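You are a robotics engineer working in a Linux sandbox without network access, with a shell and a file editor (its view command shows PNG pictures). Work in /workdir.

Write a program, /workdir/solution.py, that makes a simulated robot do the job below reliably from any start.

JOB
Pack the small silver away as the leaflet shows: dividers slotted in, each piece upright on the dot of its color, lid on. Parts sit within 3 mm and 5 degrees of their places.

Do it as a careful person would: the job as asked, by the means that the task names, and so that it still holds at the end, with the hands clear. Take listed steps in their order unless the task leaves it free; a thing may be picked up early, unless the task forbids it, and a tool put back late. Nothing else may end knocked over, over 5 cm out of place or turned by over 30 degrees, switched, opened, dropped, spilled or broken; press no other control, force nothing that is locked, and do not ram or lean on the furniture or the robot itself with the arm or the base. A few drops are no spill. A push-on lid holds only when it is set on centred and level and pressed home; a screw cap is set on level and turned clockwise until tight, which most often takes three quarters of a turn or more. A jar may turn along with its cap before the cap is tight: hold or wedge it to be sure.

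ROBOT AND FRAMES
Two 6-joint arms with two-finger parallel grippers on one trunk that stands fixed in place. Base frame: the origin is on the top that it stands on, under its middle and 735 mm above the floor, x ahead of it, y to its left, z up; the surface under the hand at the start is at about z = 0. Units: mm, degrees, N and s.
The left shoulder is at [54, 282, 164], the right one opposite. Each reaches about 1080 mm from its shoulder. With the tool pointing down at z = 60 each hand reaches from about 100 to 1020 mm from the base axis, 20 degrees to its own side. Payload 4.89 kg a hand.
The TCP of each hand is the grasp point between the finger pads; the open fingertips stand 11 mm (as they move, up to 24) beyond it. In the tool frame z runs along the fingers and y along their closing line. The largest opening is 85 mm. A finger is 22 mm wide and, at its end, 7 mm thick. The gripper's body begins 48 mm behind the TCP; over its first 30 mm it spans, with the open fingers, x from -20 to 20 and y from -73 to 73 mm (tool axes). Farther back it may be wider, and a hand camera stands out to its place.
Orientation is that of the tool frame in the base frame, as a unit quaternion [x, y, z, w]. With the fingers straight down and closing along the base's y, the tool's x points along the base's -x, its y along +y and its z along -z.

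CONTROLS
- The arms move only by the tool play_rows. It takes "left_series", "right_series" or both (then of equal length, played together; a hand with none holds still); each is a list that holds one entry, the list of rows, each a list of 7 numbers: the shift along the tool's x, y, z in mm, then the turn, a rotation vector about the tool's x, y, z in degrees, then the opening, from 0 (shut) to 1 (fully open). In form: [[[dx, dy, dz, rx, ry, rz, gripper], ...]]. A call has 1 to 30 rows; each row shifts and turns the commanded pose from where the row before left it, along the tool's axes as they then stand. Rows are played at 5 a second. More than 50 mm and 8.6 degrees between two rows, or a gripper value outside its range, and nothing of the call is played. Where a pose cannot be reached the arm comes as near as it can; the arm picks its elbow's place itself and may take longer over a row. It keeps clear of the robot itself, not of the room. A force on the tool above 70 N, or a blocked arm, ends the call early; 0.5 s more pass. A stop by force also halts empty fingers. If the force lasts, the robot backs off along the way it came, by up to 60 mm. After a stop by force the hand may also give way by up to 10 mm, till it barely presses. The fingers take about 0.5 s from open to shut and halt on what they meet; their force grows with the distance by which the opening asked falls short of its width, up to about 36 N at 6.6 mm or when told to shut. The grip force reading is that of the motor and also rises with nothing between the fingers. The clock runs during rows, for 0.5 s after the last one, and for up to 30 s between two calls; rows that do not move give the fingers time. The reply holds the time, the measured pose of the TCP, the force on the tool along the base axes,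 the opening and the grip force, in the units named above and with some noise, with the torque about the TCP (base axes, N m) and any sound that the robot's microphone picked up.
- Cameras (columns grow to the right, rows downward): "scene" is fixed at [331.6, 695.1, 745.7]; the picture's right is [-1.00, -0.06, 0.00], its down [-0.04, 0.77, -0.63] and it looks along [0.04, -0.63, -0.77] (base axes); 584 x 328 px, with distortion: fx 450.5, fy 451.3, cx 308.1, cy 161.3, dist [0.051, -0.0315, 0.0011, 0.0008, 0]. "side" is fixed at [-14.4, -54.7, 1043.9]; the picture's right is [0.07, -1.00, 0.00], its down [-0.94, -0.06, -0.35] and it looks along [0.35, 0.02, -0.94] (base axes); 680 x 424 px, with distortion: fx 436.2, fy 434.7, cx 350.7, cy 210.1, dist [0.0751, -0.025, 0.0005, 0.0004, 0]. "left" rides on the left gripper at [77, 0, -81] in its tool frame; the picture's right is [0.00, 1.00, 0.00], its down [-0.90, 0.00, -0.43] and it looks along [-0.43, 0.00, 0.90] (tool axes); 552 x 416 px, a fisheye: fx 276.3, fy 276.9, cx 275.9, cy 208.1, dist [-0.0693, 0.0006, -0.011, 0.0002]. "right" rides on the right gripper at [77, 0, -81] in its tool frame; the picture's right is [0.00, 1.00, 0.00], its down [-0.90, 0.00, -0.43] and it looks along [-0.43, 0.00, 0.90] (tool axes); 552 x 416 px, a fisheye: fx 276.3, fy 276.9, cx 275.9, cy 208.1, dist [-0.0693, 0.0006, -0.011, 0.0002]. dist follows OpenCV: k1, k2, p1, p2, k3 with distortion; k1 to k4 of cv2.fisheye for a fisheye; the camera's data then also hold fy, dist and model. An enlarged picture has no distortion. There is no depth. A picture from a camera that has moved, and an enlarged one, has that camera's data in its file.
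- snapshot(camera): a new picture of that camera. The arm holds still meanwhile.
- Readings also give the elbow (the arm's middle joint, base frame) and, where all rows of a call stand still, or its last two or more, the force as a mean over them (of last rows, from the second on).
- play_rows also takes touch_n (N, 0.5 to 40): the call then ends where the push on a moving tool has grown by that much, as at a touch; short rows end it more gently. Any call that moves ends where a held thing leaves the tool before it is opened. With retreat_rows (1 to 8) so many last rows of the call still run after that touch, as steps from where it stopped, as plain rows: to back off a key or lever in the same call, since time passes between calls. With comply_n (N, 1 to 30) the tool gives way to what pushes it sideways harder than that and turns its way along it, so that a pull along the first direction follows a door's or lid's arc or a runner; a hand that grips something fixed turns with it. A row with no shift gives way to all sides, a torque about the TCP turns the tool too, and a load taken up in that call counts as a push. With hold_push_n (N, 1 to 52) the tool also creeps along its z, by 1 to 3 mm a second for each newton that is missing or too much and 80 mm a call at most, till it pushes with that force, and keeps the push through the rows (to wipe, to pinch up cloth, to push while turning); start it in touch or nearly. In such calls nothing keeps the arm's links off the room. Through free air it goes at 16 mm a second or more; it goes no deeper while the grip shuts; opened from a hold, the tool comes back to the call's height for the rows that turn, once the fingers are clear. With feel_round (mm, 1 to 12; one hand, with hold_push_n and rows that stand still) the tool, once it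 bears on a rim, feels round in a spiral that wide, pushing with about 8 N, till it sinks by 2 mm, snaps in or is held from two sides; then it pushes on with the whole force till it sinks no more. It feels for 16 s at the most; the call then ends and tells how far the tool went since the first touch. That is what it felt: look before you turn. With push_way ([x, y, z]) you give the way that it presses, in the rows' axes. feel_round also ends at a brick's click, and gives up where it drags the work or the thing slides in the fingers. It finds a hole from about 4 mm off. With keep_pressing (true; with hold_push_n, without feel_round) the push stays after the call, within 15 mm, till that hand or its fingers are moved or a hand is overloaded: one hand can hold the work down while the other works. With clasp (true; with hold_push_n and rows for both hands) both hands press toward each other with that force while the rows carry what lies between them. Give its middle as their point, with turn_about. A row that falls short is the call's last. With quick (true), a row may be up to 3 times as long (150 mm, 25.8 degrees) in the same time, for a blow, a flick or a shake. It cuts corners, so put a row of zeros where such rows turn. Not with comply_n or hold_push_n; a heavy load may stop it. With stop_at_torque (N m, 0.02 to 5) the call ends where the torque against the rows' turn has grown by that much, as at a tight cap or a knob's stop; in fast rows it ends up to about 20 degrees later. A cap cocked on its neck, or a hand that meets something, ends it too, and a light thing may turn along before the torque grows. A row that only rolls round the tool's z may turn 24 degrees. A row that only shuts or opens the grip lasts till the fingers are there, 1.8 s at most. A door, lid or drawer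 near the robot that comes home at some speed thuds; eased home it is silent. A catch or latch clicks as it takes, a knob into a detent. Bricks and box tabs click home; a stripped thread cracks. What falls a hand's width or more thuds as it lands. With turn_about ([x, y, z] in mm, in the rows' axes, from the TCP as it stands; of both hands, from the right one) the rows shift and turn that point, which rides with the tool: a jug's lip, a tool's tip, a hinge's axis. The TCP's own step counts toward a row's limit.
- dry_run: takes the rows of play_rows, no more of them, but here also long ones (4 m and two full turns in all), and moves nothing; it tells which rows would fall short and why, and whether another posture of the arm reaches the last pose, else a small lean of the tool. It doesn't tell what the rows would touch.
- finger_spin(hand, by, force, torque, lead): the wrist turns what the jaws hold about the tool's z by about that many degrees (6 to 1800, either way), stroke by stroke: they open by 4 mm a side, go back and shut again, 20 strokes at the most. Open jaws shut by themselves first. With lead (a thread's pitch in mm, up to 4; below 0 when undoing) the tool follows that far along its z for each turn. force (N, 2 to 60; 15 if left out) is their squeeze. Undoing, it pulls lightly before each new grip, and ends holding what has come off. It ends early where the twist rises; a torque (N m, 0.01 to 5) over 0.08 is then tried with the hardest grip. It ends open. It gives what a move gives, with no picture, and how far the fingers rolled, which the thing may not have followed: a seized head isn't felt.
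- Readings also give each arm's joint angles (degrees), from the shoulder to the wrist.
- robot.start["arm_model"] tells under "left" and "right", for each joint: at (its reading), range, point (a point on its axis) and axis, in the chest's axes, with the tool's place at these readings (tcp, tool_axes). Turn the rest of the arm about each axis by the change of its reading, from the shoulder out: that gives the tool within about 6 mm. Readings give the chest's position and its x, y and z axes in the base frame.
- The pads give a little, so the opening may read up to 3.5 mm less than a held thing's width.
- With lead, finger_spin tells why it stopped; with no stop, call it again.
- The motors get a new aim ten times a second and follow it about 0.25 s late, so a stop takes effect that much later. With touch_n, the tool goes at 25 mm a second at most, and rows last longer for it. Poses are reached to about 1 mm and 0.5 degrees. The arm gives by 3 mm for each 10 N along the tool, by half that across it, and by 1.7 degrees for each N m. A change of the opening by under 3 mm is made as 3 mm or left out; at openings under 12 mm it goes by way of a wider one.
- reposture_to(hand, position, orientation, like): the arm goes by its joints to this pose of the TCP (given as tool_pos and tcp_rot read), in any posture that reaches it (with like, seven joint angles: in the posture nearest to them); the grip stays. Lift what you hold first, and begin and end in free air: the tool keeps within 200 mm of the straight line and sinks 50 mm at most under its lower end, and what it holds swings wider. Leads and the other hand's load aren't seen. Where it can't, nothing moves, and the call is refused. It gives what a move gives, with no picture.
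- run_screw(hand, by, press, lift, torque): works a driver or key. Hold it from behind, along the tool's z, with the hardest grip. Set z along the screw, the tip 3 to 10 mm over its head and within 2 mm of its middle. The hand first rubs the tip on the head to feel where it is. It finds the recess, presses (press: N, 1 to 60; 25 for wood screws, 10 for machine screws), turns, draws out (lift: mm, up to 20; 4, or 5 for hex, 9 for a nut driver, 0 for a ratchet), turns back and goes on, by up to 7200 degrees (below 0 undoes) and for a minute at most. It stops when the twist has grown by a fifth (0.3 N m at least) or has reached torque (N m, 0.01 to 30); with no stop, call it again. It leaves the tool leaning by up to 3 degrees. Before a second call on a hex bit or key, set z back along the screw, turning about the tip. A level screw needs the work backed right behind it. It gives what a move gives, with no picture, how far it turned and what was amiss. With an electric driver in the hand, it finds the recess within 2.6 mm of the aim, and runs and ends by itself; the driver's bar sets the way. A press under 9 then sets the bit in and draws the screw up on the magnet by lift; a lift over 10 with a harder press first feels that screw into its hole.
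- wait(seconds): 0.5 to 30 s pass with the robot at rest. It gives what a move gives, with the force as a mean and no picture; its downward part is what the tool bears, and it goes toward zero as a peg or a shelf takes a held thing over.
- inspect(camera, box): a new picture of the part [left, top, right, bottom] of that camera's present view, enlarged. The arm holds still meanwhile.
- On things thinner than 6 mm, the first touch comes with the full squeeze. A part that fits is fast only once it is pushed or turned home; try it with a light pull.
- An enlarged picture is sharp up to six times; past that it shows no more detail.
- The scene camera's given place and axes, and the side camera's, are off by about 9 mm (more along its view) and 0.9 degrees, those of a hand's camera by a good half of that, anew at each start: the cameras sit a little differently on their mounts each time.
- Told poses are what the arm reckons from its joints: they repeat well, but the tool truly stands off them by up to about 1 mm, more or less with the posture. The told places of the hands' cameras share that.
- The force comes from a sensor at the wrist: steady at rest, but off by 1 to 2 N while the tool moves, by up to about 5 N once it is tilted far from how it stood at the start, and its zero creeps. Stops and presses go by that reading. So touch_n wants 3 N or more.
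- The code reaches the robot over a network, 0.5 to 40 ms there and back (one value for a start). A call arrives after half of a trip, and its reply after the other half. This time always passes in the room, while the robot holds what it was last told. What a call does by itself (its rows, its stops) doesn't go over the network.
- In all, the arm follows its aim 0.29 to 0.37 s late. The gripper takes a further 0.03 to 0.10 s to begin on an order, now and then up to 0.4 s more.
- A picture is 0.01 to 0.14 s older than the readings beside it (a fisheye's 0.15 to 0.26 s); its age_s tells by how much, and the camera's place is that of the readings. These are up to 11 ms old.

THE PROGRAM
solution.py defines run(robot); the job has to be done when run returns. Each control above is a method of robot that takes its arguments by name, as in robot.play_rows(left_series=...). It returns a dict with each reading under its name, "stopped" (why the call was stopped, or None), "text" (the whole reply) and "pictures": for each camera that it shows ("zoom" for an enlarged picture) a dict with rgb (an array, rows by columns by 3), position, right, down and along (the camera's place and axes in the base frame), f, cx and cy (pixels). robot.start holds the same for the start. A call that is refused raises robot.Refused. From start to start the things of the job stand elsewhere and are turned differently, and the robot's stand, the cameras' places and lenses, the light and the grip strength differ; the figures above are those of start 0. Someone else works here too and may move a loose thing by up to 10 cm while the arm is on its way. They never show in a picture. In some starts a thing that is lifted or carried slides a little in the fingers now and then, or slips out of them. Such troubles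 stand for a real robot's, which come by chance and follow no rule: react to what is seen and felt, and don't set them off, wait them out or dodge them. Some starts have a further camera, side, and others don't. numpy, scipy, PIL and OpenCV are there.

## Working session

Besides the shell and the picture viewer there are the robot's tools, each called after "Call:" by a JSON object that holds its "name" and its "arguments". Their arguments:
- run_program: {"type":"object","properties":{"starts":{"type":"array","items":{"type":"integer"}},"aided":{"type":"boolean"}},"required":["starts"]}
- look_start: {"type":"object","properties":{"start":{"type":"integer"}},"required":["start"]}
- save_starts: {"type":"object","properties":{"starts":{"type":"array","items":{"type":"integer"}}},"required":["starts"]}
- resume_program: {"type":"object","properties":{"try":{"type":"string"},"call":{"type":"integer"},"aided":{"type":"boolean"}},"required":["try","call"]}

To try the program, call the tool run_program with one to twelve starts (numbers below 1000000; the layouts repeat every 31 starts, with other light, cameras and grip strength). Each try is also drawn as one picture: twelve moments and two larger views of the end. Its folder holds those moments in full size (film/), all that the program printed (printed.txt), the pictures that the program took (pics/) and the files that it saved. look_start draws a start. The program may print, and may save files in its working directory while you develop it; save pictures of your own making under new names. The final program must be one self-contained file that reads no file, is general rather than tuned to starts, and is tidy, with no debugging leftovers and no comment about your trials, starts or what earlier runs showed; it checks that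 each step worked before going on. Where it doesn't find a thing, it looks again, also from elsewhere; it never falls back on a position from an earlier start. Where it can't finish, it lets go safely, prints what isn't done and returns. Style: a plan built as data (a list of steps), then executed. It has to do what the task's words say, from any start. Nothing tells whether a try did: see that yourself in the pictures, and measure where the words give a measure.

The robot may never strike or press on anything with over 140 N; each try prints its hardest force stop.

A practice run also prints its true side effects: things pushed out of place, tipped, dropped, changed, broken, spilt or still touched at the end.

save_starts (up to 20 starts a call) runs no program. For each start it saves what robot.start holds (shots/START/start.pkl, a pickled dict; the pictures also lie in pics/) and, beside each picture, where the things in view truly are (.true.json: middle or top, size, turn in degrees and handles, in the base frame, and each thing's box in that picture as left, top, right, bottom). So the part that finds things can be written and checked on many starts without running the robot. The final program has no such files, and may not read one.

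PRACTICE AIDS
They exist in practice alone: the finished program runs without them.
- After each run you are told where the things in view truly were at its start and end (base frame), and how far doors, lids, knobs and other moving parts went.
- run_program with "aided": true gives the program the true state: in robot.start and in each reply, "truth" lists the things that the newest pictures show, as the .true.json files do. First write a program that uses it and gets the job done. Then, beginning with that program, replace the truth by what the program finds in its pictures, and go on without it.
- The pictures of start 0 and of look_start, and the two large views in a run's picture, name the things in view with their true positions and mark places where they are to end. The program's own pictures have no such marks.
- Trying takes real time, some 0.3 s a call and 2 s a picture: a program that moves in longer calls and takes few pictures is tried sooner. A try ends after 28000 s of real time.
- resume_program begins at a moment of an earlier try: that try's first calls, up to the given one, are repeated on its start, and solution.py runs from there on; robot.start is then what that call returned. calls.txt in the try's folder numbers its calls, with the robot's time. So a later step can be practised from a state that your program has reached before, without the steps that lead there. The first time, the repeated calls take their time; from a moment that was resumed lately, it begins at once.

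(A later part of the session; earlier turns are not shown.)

View /workdir/tmp/a.png

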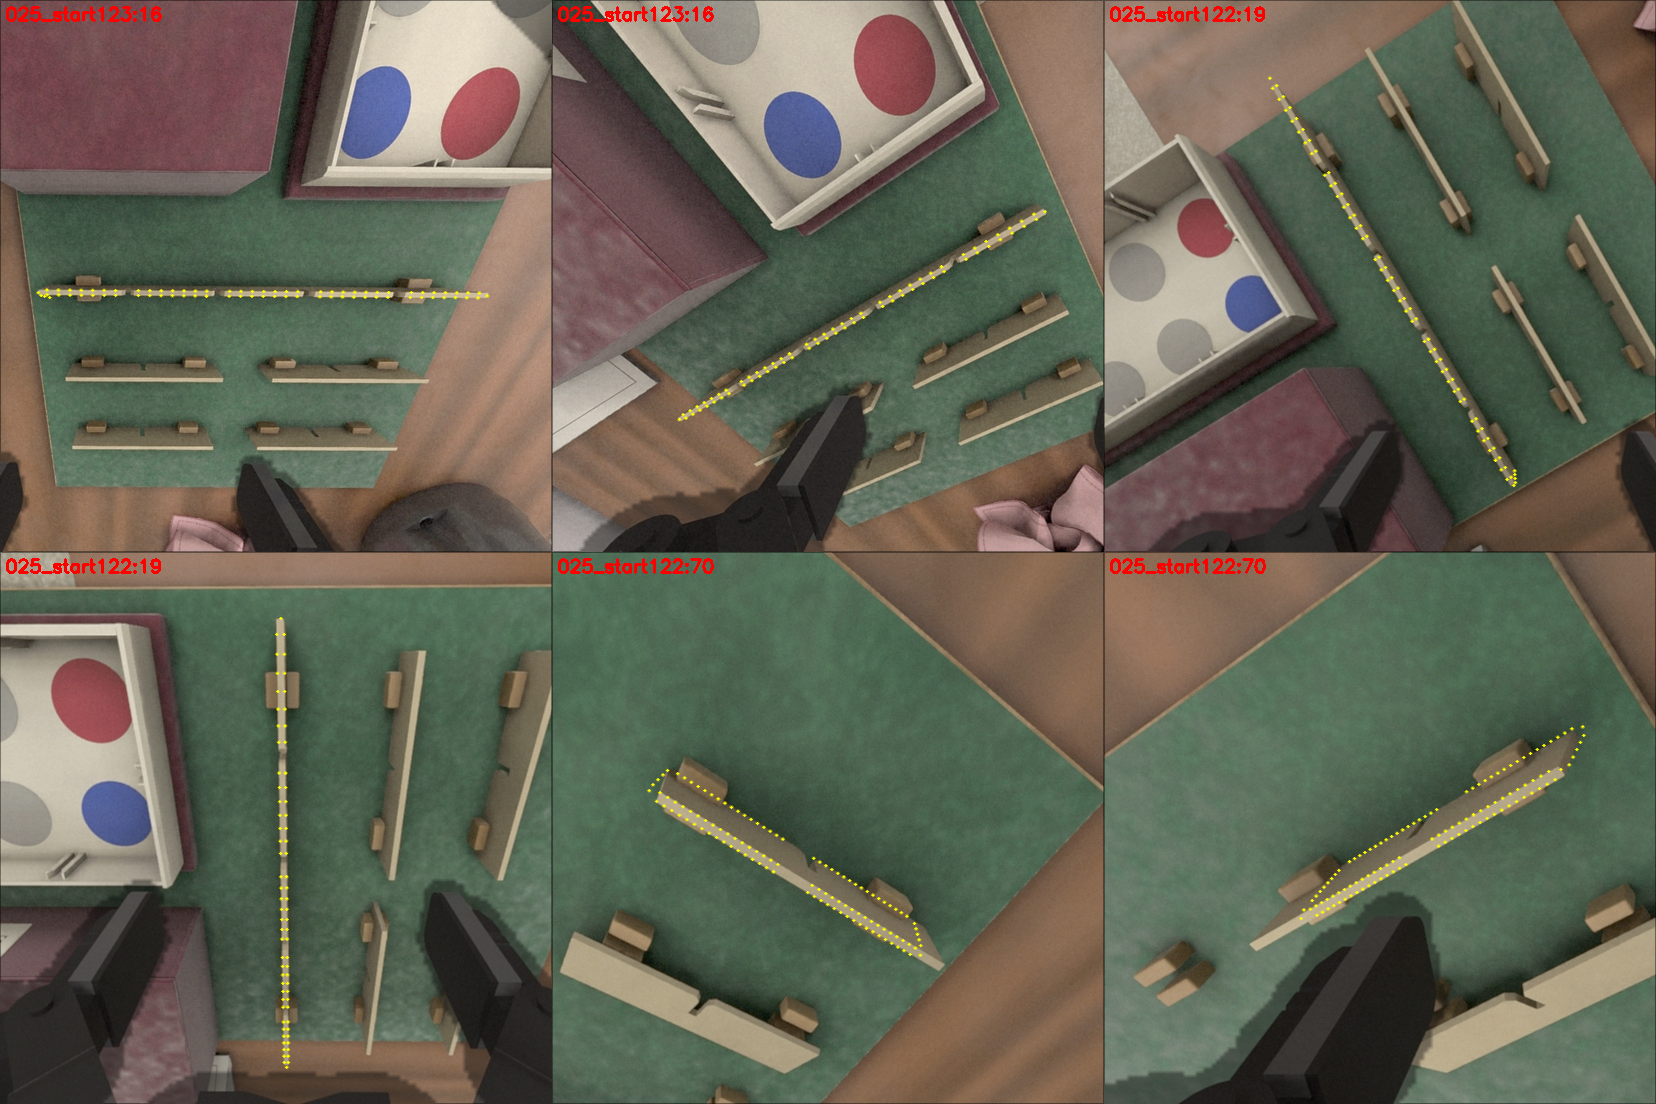

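```bash
cd /workdir && wc -l src/*.py && cat src/00_head.py src/10_geom.py src/20_arm.py
```

```text
    28 src/00_head.py
    97 src/10_geom.py
    67 src/20_arm.py
   136 src/25_shape.py
   222 src/30_cam.py
   186 src/40_rig.py
    95 src/50_box.py
   296 src/55_models.py
   180 src/57_find.py
   381 src/60_cell.py
   496 src/70_hands.py
   153 src/80_job.py
  2337 total
"""Packs the box of small silver: dividers, cups, pepper pots, salt cellars, lid.

Lengths are in mm and angles in degrees. A pose is a 4 x 4 matrix in the base frame.
"""
import contextlib
import functools
import itertools
from dataclasses import dataclass, replace

import cv2
import numpy as np
from scipy import ndimage
from scipy.optimize import least_squares
from scipy.spatial.distance import cdist
from scipy.spatial.transform import Rotation

HANDS = ("left", "right")
UP = np.array([0.0, 0.0, 1.0])


class Trouble(Exception):
    """A step did not work out; it may be tried again."""


class NoWay(Trouble):
    """The arm can't get to a pose, and has not moved."""


# ---------------------------------------------------------------- geometry

def unit(v):
    v = np.asarray(v, float)
    return v / (np.linalg.norm(v, axis=-1, keepdims=True) + 1e-12)


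def spin(vector):
    """Rotation matrix of a rotation vector."""
    return Rotation.from_rotvec(vector, degrees=True).as_matrix()


def turn_of(matrix):
    """Rotation vector of a rotation matrix."""
    return Rotation.from_matrix(matrix).as_rotvec(degrees=True)


def rot_x(angle):
    return spin([angle, 0, 0])


def rot_y(angle):
    return spin([0, angle, 0])


def rot_z(angle):
    return spin([0, 0, angle])


def pose_of(position=(0, 0, 0), axes=None):
    pose = np.eye(4)
    pose[:3, 3] = position
    if axes is not None:
        pose[:3, :3] = axes
    return pose


def inverse(pose):
    return pose_of(-pose[:3, :3].T @ pose[:3, 3], pose[:3, :3].T)


def apply(pose, points):
    return np.asarray(points, float) @ pose[:3, :3].T + pose[:3, 3]


def shifted(pose, shift):
    return pose_of(pose[:3, 3] + shift, pose[:3, :3])


def nudged(pose, step):
    """The pose after a shift and a turn (six numbers) along its own axes."""
    return pose @ pose_of(step[:3], spin(step[3:]))


def between(a, b, share):
    turn = turn_of(a[:3, :3].T @ b[:3, :3])
    return pose_of(a[:3, 3] + share * (b[:3, 3] - a[:3, 3]), a[:3, :3] @ spin(share * turn))


def apart(a, b):
    """Distance and angle between two poses."""
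    return np.linalg.norm(a[:3, 3] - b[:3, 3]), np.linalg.norm(turn_of(a[:3, :3].T @ b[:3, :3]))


def angle_between(a, b):
    return np.degrees(np.arccos(np.clip(unit(a) @ unit(b), -1, 1)))


def wrap(angle):
    return (angle + 180) % 360 - 180


def heading(angle):
    return np.array([np.cos(np.radians(angle)), np.sin(np.radians(angle)), 0.0])


def yaw_of(pose):
    return np.degrees(np.arctan2(pose[1, 0], pose[0, 0]))


def tipping(axis):
    """The shortest rotation that takes straight up to this axis."""
    pivot = np.cross(UP, axis)
    if np.linalg.norm(pivot) < 1e-9:
        pivot = np.array([1.0, 0.0, 0.0])
    return spin(unit(pivot) * angle_between(UP, axis))


def levelled(pose):
    """The same pose of a round piece, rolled about its axis till its y is level."""
    axis = pose[:3, 2]
    return pose_of(pose[:3, 3], rot_z(np.degrees(np.arctan2(axis[1], axis[0]))) @ rot_y(angle_between(axis, UP)))


LEVEL, DOWN = np.eye(3), rot_y(180)


# ---------------------------------------------------------------- the arms

ARM_FOOT = {"left": np.array([60.0, 420.0, 0.0]), "right": np.array([60.0, -420.0, 0.0])}
MIRROR = {"left": np.array([1.0, -1.0, 1.0]), "right": np.ones(3)}
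SHOULDER_Z, UPPER_ARM, FOREARM, WRIST_ASIDE, WRIST_LINK, TOOL_LENGTH = 164, 425, 392, 134, 100, 242
JOINT_LOW = np.array([-170, -95, 2, -66, -170, -175]) + 2.0
JOINT_HIGH = np.array([170, 112, 164, 273, 170, 175]) - 2.0


def skeleton(hand, joints):
    """Points along the arm, its sideways axis and the tool's poses, for rows of joint angles."""
    q = np.radians(np.atleast_2d(joints)).T
    ahead = np.stack([np.cos(q[0]), np.sin(q[0]), 0 * q[0]], 1)
    aside = np.stack([-np.sin(q[0]), np.cos(q[0]), 0 * q[0]], 1)

    def mix(angle, a, b):
        return np.cos(angle)[:, None] * a + np.sin(angle)[:, None] * b

    pitch = q[1] + q[2] - q[3]
    link, below = mix(pitch, ahead, -UP), mix(pitch, -UP, -ahead)
    tool_z, across = mix(q[4], aside, below), mix(q[4], -below, aside)
    tool_x, tool_y = mix(q[5], -link, across), mix(q[5], across, link)
    shoulder = ARM_FOOT["right"] + SHOULDER_Z * UP + 0 * ahead
    elbow = shoulder + UPPER_ARM * mix(q[1], UP, ahead)
    wrist = elbow + FOREARM * mix(q[1] + q[2], UP, ahead)
    knuckle = wrist + WRIST_ASIDE * aside + WRIST_LINK * link
    m = MIRROR[hand]
    tool = np.tile(np.eye(4), (len(ahead), 1, 1))
    tool[:, :3] = np.stack([tool_x, tool_y * m[1], tool_z, knuckle + TOOL_LENGTH * tool_z], 2) * m[:, None]
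    return shoulder * m, elbow * m, wrist * m, knuckle * m, aside * m, tool


def tool_poses(hand, joints):
    return skeleton(hand, joints)[-1]


def solve_joints(hand, poses, posture):
    """Joint angles for tool poses, NaN where out of reach. The posture is (shoulder, wrist), each +1 or -1."""
    poses = np.reshape(poses, (-1, 4, 4))
    m = MIRROR[hand]
    tool_x, tool_z = poses[:, :3, 0] * m, poses[:, :3, 2] * m
    knuckle = poses[:, :3, 3] * m - TOOL_LENGTH * tool_z - ARM_FOOT["right"] - SHOULDER_Z * UP
    with np.errstate(invalid="ignore"):
        forward = posture[0] * np.sqrt(knuckle[:, 0] ** 2 + knuckle[:, 1] ** 2 - WRIST_ASIDE ** 2)
        q0 = np.arctan2(knuckle[:, 1], knuckle[:, 0]) - np.arctan2(WRIST_ASIDE, forward)
        ahead = np.stack([np.cos(q0), np.sin(q0), 0 * q0], 1)
        aside = np.cross(UP, ahead)
        q4 = posture[1] * np.arccos(np.clip((tool_z * aside).sum(1), -1, 1))
        pitch = np.arctan2(-posture[1] * (tool_z * ahead).sum(1), -posture[1] * tool_z[:, 2])
        link = np.cos(pitch)[:, None] * ahead - np.sin(pitch)[:, None] * UP
        q5 = np.arctan2((tool_x * np.cross(link, tool_z)).sum(1), -(tool_x * link).sum(1))
        out, up = forward - WRIST_LINK * np.cos(pitch), knuckle[:, 2] + WRIST_LINK * np.sin(pitch)
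        q2 = np.arccos((out ** 2 + up ** 2 - UPPER_ARM ** 2 - FOREARM ** 2) / (2 * UPPER_ARM * FOREARM))
        q1 = np.arctan2(out, up) - np.arctan2(FOREARM * np.sin(q2), UPPER_ARM + FOREARM * np.cos(q2))
    joints = np.degrees(np.stack([q0, q1, q2, q1 + q2 - pitch, q4, q5], 1))
    middle = (JOINT_LOW + JOINT_HIGH) / 2
    joints = middle + wrap(joints - middle)
    joints[~((joints >= JOINT_LOW) & (joints <= JOINT_HIGH)).all(1)] = np.nan
    return joints


def posture_of(joints):
    q = np.radians(joints)
    forward = UPPER_ARM * np.sin(q[1]) + FOREARM * np.sin(q[1] + q[2]) + WRIST_LINK * np.cos(q[1] + q[2] - q[3])
    return (1 if forward >= 0 else -1), (1 if q[4] >= 0 else -1)
```

```bash
cd /workdir && cat src/25_shape.py src/30_cam.py src/40_rig.py
```

```text
# ---------------------------------------------------------------- shapes and clearances

FULL_OPENING = 85.0
NO_LOAD = np.zeros((0, 4))
PARKED = np.array([-160.0, -12.0, 112.0, 100.0, 90.0, 0.0])


def fingertip(opening):
    """How far the fingertips stand beyond the TCP."""
    return 24.3 - 57.15 * (0.996 - np.sqrt(1 - (opening / 114.3 - 0.087) ** 2))


def beads(a, b, radius, gap=1.0):
    """Balls (x, y, z, radius) in a row from a to b."""
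    count = int(np.ceil(np.linalg.norm(np.subtract(b, a)) / (gap * radius))) + 1
    return np.c_[np.linspace(a, b, count), np.full(count, radius)]


def hand_balls(opening):
    """The gripper with its camera as balls in the tool frame."""
    tip, pad = fingertip(opening), opening / 2
    knee = 69 + 4 * opening / FULL_OPENING
    balls = [beads((0, 0, -120), (0, 0, -220), 40, 0.7), beads((0, -18, -78), (0, 18, -78), 25),
             beads((0, -12, -60), (0, 12, -60), 15), beads((45, 0, -122), (70, 0, -108), 9, 1.5),
             [(81, 0, -98, 20)]]
    for side in (-1, 1):
        balls += [beads((-43, 8 * side, -88), (-43, 8 * side, -112), 14, 1.7)]
        for x in (-8, 0, 8):
            balls += [beads((x, side * (pad + 3.5), tip - 3.2), (x, side * (pad + 3.5), tip - 34), 3.7, 2.1)]
        for x in (-5, 5):
            heel = (1.3 * x, side * (pad + 25), tip - 50)
            balls += [beads((x, side * (pad + 8), tip - 11), (x, side * (pad + 8), tip - 36), 5.5, 1.6),
                      beads((1.3 * x, side * (pad + 6), tip - 45), heel, 8, 1.4),
                      beads(heel, (1.6 * x, side * (knee - 8), -76), 9, 1.6)]
    return np.concatenate(balls)


def arm_rods(hand, joints):
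    """The arm's links as rods (ends, ends, radius), from the foot to the wrist."""
    shoulder, elbow, wrist, knuckle, aside, tool = skeleton(hand, joints)
    bend = wrist + WRIST_ASIDE * aside
    return [(shoulder - 100 * UP, shoulder + 15 * UP, 62), (shoulder + 38 * aside, shoulder + 158 * aside, 60),
            (shoulder + 138 * aside, elbow + 138 * aside, 50), (elbow + 27 * aside, elbow + 147 * aside, 57),
            (elbow + 7 * aside, wrist + 7 * aside, 40), (wrist - 13 * aside, wrist + 127 * aside, 41),
            (bend + 0.1 * (bend - knuckle), knuckle, 41),
            (knuckle - 25 * tool[:, :3, 2], knuckle + 40 * tool[:, :3, 2], 41)]


def rod_balls(rods, count):
    share = np.linspace(0, 1, count)[None, :, None]
    centres = np.concatenate([a[:, None] + share * (b - a)[:, None] for a, b, _ in rods], 1)
    return centres, np.repeat([radius for _, _, radius in rods], count)


@dataclass
class Rod:
    a: np.ndarray
    b: np.ndarray
    radius: float

    def distance(self, points):
        along = np.subtract(self.b, self.a)
        offset = points - self.a
        share = np.clip((offset * along).sum(-1) / ((along * along).sum(-1) + 1e-9), 0, 1)
        return np.linalg.norm(offset - share[..., None] * along, axis=-1) - self.radius


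@dataclass
class Block:
    pose: np.ndarray
    size: tuple

    def distance(self, points):
        beyond = np.abs(apply(inverse(self.pose), points)) - np.divide(self.size, 2)
        return np.linalg.norm(np.maximum(beyond, 0), axis=-1) + np.minimum(beyond.max(-1), 0)


@dataclass
class Drum:
    pose: np.ndarray
    radius: float
    height: float

    def distance(self, points):
        local = apply(inverse(self.pose), points)
        out = np.hypot(local[..., 0], local[..., 1]) - self.radius
        over = np.abs(local[..., 2] - self.height / 2) - self.height / 2
        return np.hypot(np.maximum(out, 0), np.maximum(over, 0)) + np.minimum(np.maximum(out, over), 0)


TRUNK = [Drum(pose_of(), 51, 66), Block(pose_of((-18, 0, 84)), (190, 50, 38)),
         Rod(np.array([0.0, 0.0, 100.0]), np.array([-240.0, 0.0, 1000.0]), 19)]
TRUNK += [Drum(pose_of(ARM_FOOT[hand]), 76, 40) for hand in HANDS]
TRUNK_BALLS = np.concatenate([beads((-90, 0, 84), (55, 0, 84), 30), [(0, 0, 30, 52)], beads(TRUNK[2].a, TRUNK[2].b, 21)]
                             + [[(*ARM_FOOT[hand], 76)] for hand in HANDS])


def placed(pose, balls):
    return np.c_[apply(pose, balls[:, :3]), balls[:, 3]]


def other_than(hand):
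    return HANDS[1 - HANDS.index(hand)]


def balls_at(poses, balls):
    return np.einsum("nij,kj->nki", poses[:, :3, :3], balls[:, :3]) + poses[:, None, :3, 3]


def gap_to(solids, centres, radii):
    """For each row of balls, the least gap to any of the solids."""
    gap = np.full(len(centres), 999.0)
    for solid in solids:
        gap = np.minimum(gap, (solid.distance(centres) - radii).min(1, initial=999))
    return gap


def own_gap(hand, joints, other_joints, load=NO_LOAD):
    """Room left beyond what is needed between this arm, with the load's balls at its tool, and the rest of the robot."""
    rods = arm_rods(hand, joints)
    own = [Rod(a[:, None], b[:, None], radius) for a, b, radius in rods]
    other = [Rod(a[0], b[0], radius) for a, b, radius in arm_rods(other_than(hand), other_joints)]
    other.append(Rod(*apply(tool_poses(other_than(hand), other_joints)[0], [(0, 0, -200), (0, 0, -60)]), 55))
    grip, held = ((balls_at(tool_poses(hand, joints), balls), balls[:, 3]) for balls in (HAND_HULL, load))
    wrist, links = rod_balls(rods[5:], 4), rod_balls(rods[2:5], 9)
    return np.min([gap_to(other + own[:3] + own[4:5], *grip) - 22, gap_to(TRUNK[2:3], *grip) - 10,
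                   gap_to(other + own[:5], *held) - 10,
                   gap_to(other + own[:2] + TRUNK[2:3], *wrist) - 16, gap_to(other + TRUNK[2:3], *links) - 20], 0)


HAND_HULL = np.concatenate(
    [beads((0, 0, -120), (0, 0, -220), 41), [(81, 0, -98, 20), (-43, 0, -92, 18), (0, 0, -75, 30)]]
    + [beads((0, 47 * side, 4), (0, 51 * side, -25), 11) for side in (-1, 1)]
    + [beads((0, 62 * side, -40), (0, 58 * side, -76), 16) for side in (-1, 1)])


# ---------------------------------------------------------------- cameras

NOMINAL_MOUNT = pose_of((77, 0, -81), rot_y(-25.5) @ rot_z(90))


@dataclass
class Lens:
    focal: np.ndarray
    centre: np.ndarray
    fisheye: np.ndarray = None

    @staticmethod
    def of(picture):
        return Lens(np.array([picture["f"], picture.get("fy", picture["f"])]),
                    np.array([picture["cx"], picture["cy"]]),
                    picture["dist"] if picture.get("model") == "fisheye" else None)

    def bent(self, angle):
        return angle * np.polyval([*self.fisheye[::-1], 1], angle ** 2)

    def pixels(self, local):
        """Pixels of points given in the camera's axes; what it can't see lands far outside."""
        if self.fisheye is None:
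            flat = local[..., :2] / np.maximum(local[..., 2:], 1e-3)
        else:
            off = np.hypot(local[..., :1], local[..., 1:2]) + 1e-9
            angle = np.arctan2(off, local[..., 2:])
            flat = local[..., :2] / off * np.where(angle < 1.08, self.bent(angle), 9)
        return np.clip(self.centre + self.focal * flat, -9000, 9000)

    def rays(self, pixels):
        flat = (np.asarray(pixels, float) - self.centre) / self.focal
        if self.fisheye is None:
            return unit(np.concatenate([flat, np.ones_like(flat[..., :1])], -1))
        off = np.linalg.norm(flat, axis=-1, keepdims=True) + 1e-9
        angles = np.linspace(0, 1.25, 500)
        angle = np.interp(off, self.bent(angles), angles)
        return np.concatenate([flat / off * np.sin(angle), np.cos(angle)], -1)


def sample(image, pixels):
    """The image's values at an array of pixels with at least two axes before the last."""
    grid = np.asarray(pixels, np.float32)
    flat = grid.reshape(len(grid), -1, 2)
    values = cv2.remap(image, flat[..., 0], flat[..., 1], cv2.INTER_LINEAR, borderMode=cv2.BORDER_CONSTANT)
    return values.reshape(grid.shape[:-1] + image.shape[2:])


class View:
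    """A picture from a hand's camera with the camera's pose. `in_the_way` holds the robot's parts as balls."""

    def __init__(self, picture, hand, tool, correction, balance, in_the_way):
        self.hand, self.lens = hand, Lens.of(picture)
        self.rgb = (picture["rgb"] * balance).astype(np.float32)
        axes = Rotation.from_matrix(np.array([picture["right"], picture["down"], picture["along"]]).T).as_matrix()
        self.tool = pose_of(tool[:3, 3], axes @ NOMINAL_MOUNT[:3, :3].T)
        self.correct(correction)
        self.open_view = self.free_pixels(in_the_way)

    def correct(self, correction):
        self.correction = correction
        self.pose = nudged(self.tool @ NOMINAL_MOUNT, correction)
        self.eye, self.to_camera = self.pose[:3, 3], inverse(self.pose)

    def free_pixels(self, balls):
        """1 where neither the robot itself nor the lens's rim is in the way."""
        height, width = self.rgb.shape[:2]
        columns, rows = np.meshgrid(np.arange(1.5, width, 4), np.arange(1.5, height, 4))
        rays = self.lens.rays(np.dstack([columns, rows]))
        centres = apply(self.to_camera, balls[:, :3])
        ranges = np.linalg.norm(centres, axis=1)
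        far = ranges > balls[:, 3] + 25
        limit = np.sqrt(1 - ((balls[far, 3] + 2.5) / ranges[far]) ** 2)
        free = (rays @ unit(centres[far]).T < limit).all(-1) & (rays[..., 2] > 0.49)
        free = cv2.resize(free.astype(np.float32), (width, height), interpolation=cv2.INTER_LINEAR)
        free[[0, -1]] = free[:, [0, -1]] = 0
        return free

    def pixels(self, points):
        return self.lens.pixels(apply(self.to_camera, points))

    def rays(self, pixels):
        return self.lens.rays(pixels) @ self.pose[:3, :3].T

    def on_level(self, pixels, z):
        rays = self.rays(pixels)
        return self.eye + rays * (z - self.eye[2]) / np.minimum(rays[..., 2:], -1e-3)

    def scale(self, point):
        """Pixels for each mm at this point."""
        return self.lens.focal[0] / np.linalg.norm(point - self.eye)

    def sees(self, points):
        return sample(self.open_view, self.pixels(points)[None])[0] > 0.99

    def colours(self, points):
        return sample(self.rgb, self.pixels(points)[None])[0]


@dataclass
class Chart:
    """A level grid of places on which pictures are laid out as seen from straight above."""
    low: tuple
    high: tuple
    step: float

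    def places(self, z):
        x, y = np.meshgrid(*[np.arange(a, b, self.step) for a, b in zip(self.low, self.high)])
        return np.dstack([x, y, np.full_like(x, z, dtype=float)])

    def place(self, column, row, z):
        return np.array([self.low[0] + column * self.step, self.low[1] + row * self.step, z])

    def lay_out(self, view, z, image=None):
        pixels = view.pixels(self.places(z))
        return sample(view.rgb if image is None else image, pixels), sample(view.open_view, pixels) > 0.99


# ---------------------------------------------------------------- fitting outlines to pictures

@dataclass
class Edges:
    """Points on a thing's edges, a direction along each edge, and a direction across it.

    The picture's colour, weighed by `tint`, falls in the direction `out`; without a tint any change counts."""
    points: np.ndarray
    along: np.ndarray
    out: np.ndarray
    tint: np.ndarray

    @staticmethod
    def of(points, along, out, tint=(0, 0, 0)):
        return Edges(*[np.broadcast_to(np.asarray(v, float), np.shape(points)) for v in (points, along, out, tint)])

    @staticmethod
    def join(parts):
        return Edges(*[np.concatenate(column) for column in zip(*[vars(part).values() for part in parts])])

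    def only(self, keep):
        return Edges(*[column[keep] for column in vars(self).values()])


BRIGHT = np.ones(3) / 3


def circle_edges(centre, radius, tint, count=36):
    angles = np.arange(count) * 2 * np.pi / count
    out = np.c_[np.cos(angles), np.sin(angles), np.zeros(count)]
    return Edges.of(np.add(centre, radius * out), np.cross(UP, out), out, tint)


def line_edges(a, b, out, tint=(0, 0, 0), spacing=4.0):
    count = max(2, int(np.linalg.norm(np.subtract(b, a)) / spacing))
    return Edges.of(np.linspace(a, b, 2 * count + 1)[1::2], unit(np.subtract(b, a)), out, tint)


@dataclass
class Sighting:
    """Where a view shows edge points of a thing: a pixel and a normal for each."""
    view: View
    edges: Edges
    pixels: np.ndarray
    normals: np.ndarray
    scale: np.ndarray
    sought: int

    def misses(self, pose):
        """How far the points lie off the edges that were seen, in mm, with the thing at this pose."""
        return ((self.view.pixels(apply(pose, self.edges.points)) - self.pixels) * self.normals).sum(1) / self.scale


def seek_edges(view, pose, edges, reach, least=0.07):
    """Looks up to `reach` mm to either side of each edge point for the edge in the picture."""
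    points = apply(pose, edges.points)
    pixels = view.pixels(points)
    along = unit(view.pixels(points + edges.along @ pose[:3, :3].T) - pixels)
    normals = along[:, ::-1] * (1, -1)
    normals *= np.sign(((view.pixels(points + edges.out @ pose[:3, :3].T) - pixels) * normals).sum(1))[:, None]
    scale = view.lens.focal[0] / np.linalg.norm(points - view.eye, axis=1)
    span = int(np.ceil(reach * np.median(scale))) + 4
    steps = np.arange(-span, span + 1.0)
    across = pixels[:, None] + steps[:, None] * normals[:, None]
    shown = (sample(view.open_view, across[:, [span - 3, span, span + 3]]) > 0.99).all(1)
    width = np.clip(0.5 * np.median(scale), 1, 3)
    strip = np.mean([sample(view.rgb, across + k * width * along[:, None]) for k in (-1, -0.5, 0, 0.5, 1)], 0)
    fall = -3 * ndimage.gaussian_filter1d(strip, 1.1, axis=1, order=1, mode="nearest")
    tinted = np.abs(edges.tint).sum(1, keepdims=True) > 0
    score = np.where(tinted, np.einsum("nsc,nc->ns", fall, edges.tint), np.linalg.norm(fall, axis=2) / 1.7)
    score = score / (strip.mean((1, 2))[:, None] + 15) * (sample(view.open_view, across) > 0.99)
    best = 1 + (score * (1 - 0.5 * (steps / span) ** 2))[:, 1:-1].argmax(1)
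    before, peak, after = (score[np.arange(len(best)), best + k] for k in (-1, 0, 1))
    offset = steps[best] + np.clip((after - before) / (2 * (2 * peak - before - after) + 1e-9), -0.5, 0.5)
    keep = shown & (peak > least) & (peak >= np.maximum(before, after)) & (np.abs(offset) < span - 2)
    found = pixels + offset[:, None] * normals
    return Sighting(view, edges.only(keep), found[keep], normals[keep], scale[keep], int(shown.sum()))


def fit_pose(views, pose, edges_for, slack, reaches, axes=None):
    """Moves the pose till the thing's edges meet those in the views; also gives the share of edges that do.

    `slack` tells how freely the pose may go along and about the axes (its own if left out), 0 for not at all."""
    slack = np.asarray(slack, float)
    free = slack > 0
    step = np.zeros(6)
    frame = pose if axes is None else pose_of(pose[:3, 3], axes)
    offset = inverse(frame) @ pose
    for reach in reaches:
        now = nudged(frame, step) @ offset
        sightings = [seek_edges(view, now, edges_for(view, now), reach) for view in views]

        def misses(values):
            step[free] = values
            trial = nudged(frame, step) @ offset
            return np.concatenate([s.misses(trial) for s in sightings] + [0.3 * values / slack[free]])

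        step[free] = least_squares(misses, step[free].copy(), loss="cauchy", f_scale=max(0.15, reach / 5),
                                   x_scale=slack[free], max_nfev=25).x
    now = nudged(frame, step) @ offset
    met = sum((np.abs(s.misses(now)) < np.maximum(0.45, 0.9 / s.scale)).sum() for s in sightings)
    return now, met / max(20, sum(s.sought for s in sightings))


# ---------------------------------------------------------------- driving the robot

POSTURE = (1, 1)
READY = np.array([0.0, -12.0, 104.0, 92.0, 90.0, 0.0])


def line(a, b, stride=30.0, swing=6.0):
    """Poses on the straight way from a (left out) to b."""
    distance, angle = apart(a, b)
    count = int(max(1, np.ceil(distance / stride), np.ceil(angle / swing)))
    return [between(a, b, (k + 1) / count) for k in range(count)]


def joint_steps(hand, corners, stride, swing):
    """Joint angles along straight legs between the corners, the first one included."""
    steps = [corners[:1]]
    for a, b in zip(corners, corners[1:]):
        probe = tool_poses(hand, np.linspace(a, b, 9))
        distance, angle = np.max([apart(p, q) for p, q in zip(probe, probe[1:])], 0) * 8
        count = int(np.ceil(max(distance / stride, angle / swing, np.abs(b - a).max() / swing, 1)))
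        steps.append(np.linspace(a, b, count + 1)[1:])
    return np.concatenate(steps)


class Arm:
    """One arm: its readings, the pose it was last sent to, and its camera."""

    def __init__(self, robot, hand):
        self.robot, self.hand, self.reading = robot, hand, robot.start
        self.lens = Lens.of(robot.start["pictures"][hand])
        self.frame = np.array(robot.start["pictures"][hand]["rgb"].shape[1::-1])
        self.correction, self.balance, self.other = np.zeros(6), np.ones(3), None
        self.aim, self.jaw, self.settled, self.dropped = self.pose, 1.0, True, False
        self.outlook = View(robot.start["pictures"][hand], hand, self.pose, self.correction, self.balance,
                            placed(self.pose, hand_balls(FULL_OPENING))).open_view

    def read(self, name):
        return np.array(self.reading[f"{self.hand}_{name}"], float)

    @property
    def pose(self):
        return pose_of(self.read("tool_pos"), Rotation.from_quat(self.read("tcp_rot")).as_matrix())

    @property
    def joints(self):
        return np.delete(self.read("joint angles"), 2)

    @property
    def opening(self):
        return float(self.read("opening"))

    @property
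    def mount(self):
        return nudged(NOMINAL_MOUNT, self.correction)

    def series(self, poses):
        steps = [inverse(a) @ b for a, b in zip([self.aim, *poses], poses)]
        return {f"{self.hand}_series": [[[*s[:3, 3].tolist(), *turn_of(s[:3, :3]).tolist(), self.jaw] for s in steps]]}

    def can_follow(self, poses):
        """Asks the robot whether it would get through these poses."""
        poses = poses[::-1][::int(np.ceil(len(poses) / 30))][::-1]
        try:
            return "fall short" not in self.robot.dry_run(**self.series(poses))["text"]
        except self.robot.Refused:
            return False

    def play(self, poses, **options):
        """Goes through the poses. Gives True if a touch that was asked for ended the move."""
        self.settled = False
        for first in range(0, len(poses), 30):
            part = poses[first:first + 30]
            self.reading = self.robot.play_rows(**self.series(part), **options)
            why = self.reading["stopped"]
            self.aim = self.pose if why or "hold_push_n" in options else part[-1]
            if why and "as was asked" in why:
                return True
            if why:
                self.dropped = "left the" in why or "slipped" in why
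                raise Trouble(f"the {self.hand} arm was {why}")
        return False

    def slide(self, pose, stride=30.0, **options):
        return self.play(line(self.aim, pose, stride), **options)

    def settle(self):
        """Lets the arm come to rest in free air and takes its pose from the readings."""
        if not self.settled:
            self.reading = self.robot.wait(seconds=0.5)
            self.aim, self.settled = self.pose, True

    def go_exactly(self, pose):
        for attempt in range(3):
            self.settle()
            distance, angle = apart(self.aim, pose)
            if distance < 0.3 and angle < 0.15:
                return
            if distance > 6 and attempt > 0:
                raise Trouble(f"the {self.hand} arm does not get to its pose")
            self.slide(pose)
        self.settle()

    def set_jaw(self, opening):
        """The opening for the moves to come."""
        self.jaw = float(np.clip(opening / FULL_OPENING, 0, 1))

    def grip(self, opening):
        self.set_jaw(opening)
        self.play([self.aim] * 2)
        return self.opening

    def view_of(self, picture, depth=np.inf):
        """The picture as a view, in which the robot's parts within this depth count as being in the way."""
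        links = [beads(a[0], b[0], radius + 6) for arm in (self, self.other)
                 for a, b, radius in arm_rods(arm.hand, arm.joints)]
        parts = np.concatenate([placed(self.pose, hand_balls(self.opening)), TRUNK_BALLS, *links])
        near = np.linalg.norm(parts[:, :3] - (self.pose @ self.mount)[:3, 3], axis=1) - parts[:, 3] < depth
        return View(picture, self.hand, self.pose, self.correction, self.balance, parts[near])

    def snapshot(self):
        self.settle()
        return self.view_of(self.robot.snapshot(camera=self.hand)["pictures"][self.hand])

    def close_up(self, points):
        """An enlarged picture that takes in these points as far as the camera sees them."""
        self.settle()
        local = apply(inverse(self.pose @ self.mount), points)
        offsets = np.clip(self.lens.pixels(local), 0, self.frame) - self.lens.centre
        low, high = offsets.min(0) - 2, offsets.max(0) + 2
        shrink = min(1, 0.92 * self.lens.focal[0] / np.linalg.norm(np.maximum(np.abs(low), np.abs(high))))
        low, high = (np.clip(self.lens.centre + shrink * corner, 0, self.frame) for corner in (low, high))
        if (high - low).min() < 12:
            return self.snapshot()
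        picture = self.robot.inspect(camera=self.hand, box=[int(v) for v in (*low, *high)])["pictures"]["zoom"]
        return self.view_of(picture, np.linalg.norm(local, axis=1).max())


def ball_points(centre, radius):
    """Points all round a ball."""
    ways = np.array([way for way in itertools.product((-1, 0, 1), repeat=3) if any(way)])
    return np.add(centre, radius * unit(ways))


def room_gap(hand, joints, balls, solids):
    """The least gap between the solids and the arm with these balls at its tool, for rows of joint angles."""
    links = rod_balls(arm_rods(hand, joints)[4:], 5)
    return np.minimum(gap_to(solids, balls_at(tool_poses(hand, joints), balls), balls[:, 3]),
                      gap_to(solids, *links) - 5)


def find_way(hand, start, goal, other_joints, balls, load, solids, seed=0):
    """Corners of a way through free air, in joint angles: straight, or by way of one or two higher poses."""
    def gaps(joints):
        return np.c_[own_gap(hand, joints, other_joints, load), room_gap(hand, joints, np.r_[balls, load], solids)]

    needed = np.minimum(gaps(np.array([start, goal])).min(0) - 1, (0, 4))

    def is_free(a, b):
        return bool((gaps(joint_steps(hand, np.array([a, b]), 14, 5)) >= needed).all())

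    if seed == 0 and is_free(start, goal):
        return np.array([start, goal])
    if min(start[0], goal[0]) < READY[0] - 100 and max(start[0], goal[0]) > READY[0]:
        legs = [find_way(hand, a, b, other_joints, balls, load, solids, seed) for a, b in ((start, READY), (READY, goal))]
        return None if any(leg is None for leg in legs) else np.r_[legs[0], legs[1][1:]]
    random = np.random.default_rng(seed)
    shares = random.uniform(-0.1, 1.1, (400, 1)) + random.normal(0, 0.15, (400, 6))
    poses = tool_poses(hand, start + np.clip(shares, -0.1, 1.1) * (goal - start))
    spread = np.linspace(0.15, 1, 400)[:, None]
    poses[:, :3, 3] += spread * (random.normal(0, 110, (400, 3)) * (1, 1, 0.5) + (40, 0, 130))
    stops = solve_joints(hand, poses, POSTURE)
    stops = stops[~np.isnan(stops).any(1) & (np.abs(stops[:, 4] - 90) < 75)]
    stops = np.r_[stops[(gaps(stops) >= needed).all(1)][:80], [READY]]
    from_start, to_goal = [], []
    for stop in stops:
        early, late = is_free(start, stop), is_free(stop, goal)
        if early and late:
            return np.array([start, stop, goal])
        for a, b in [(stop, b) for b in to_goal[-4:] if early] + [(a, stop) for a in from_start[-4:] if late]:
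            if is_free(a, b):
                return np.array([start, a, b, goal])
        from_start += [stop] * early
        to_goal += [stop] * late
    return None
```

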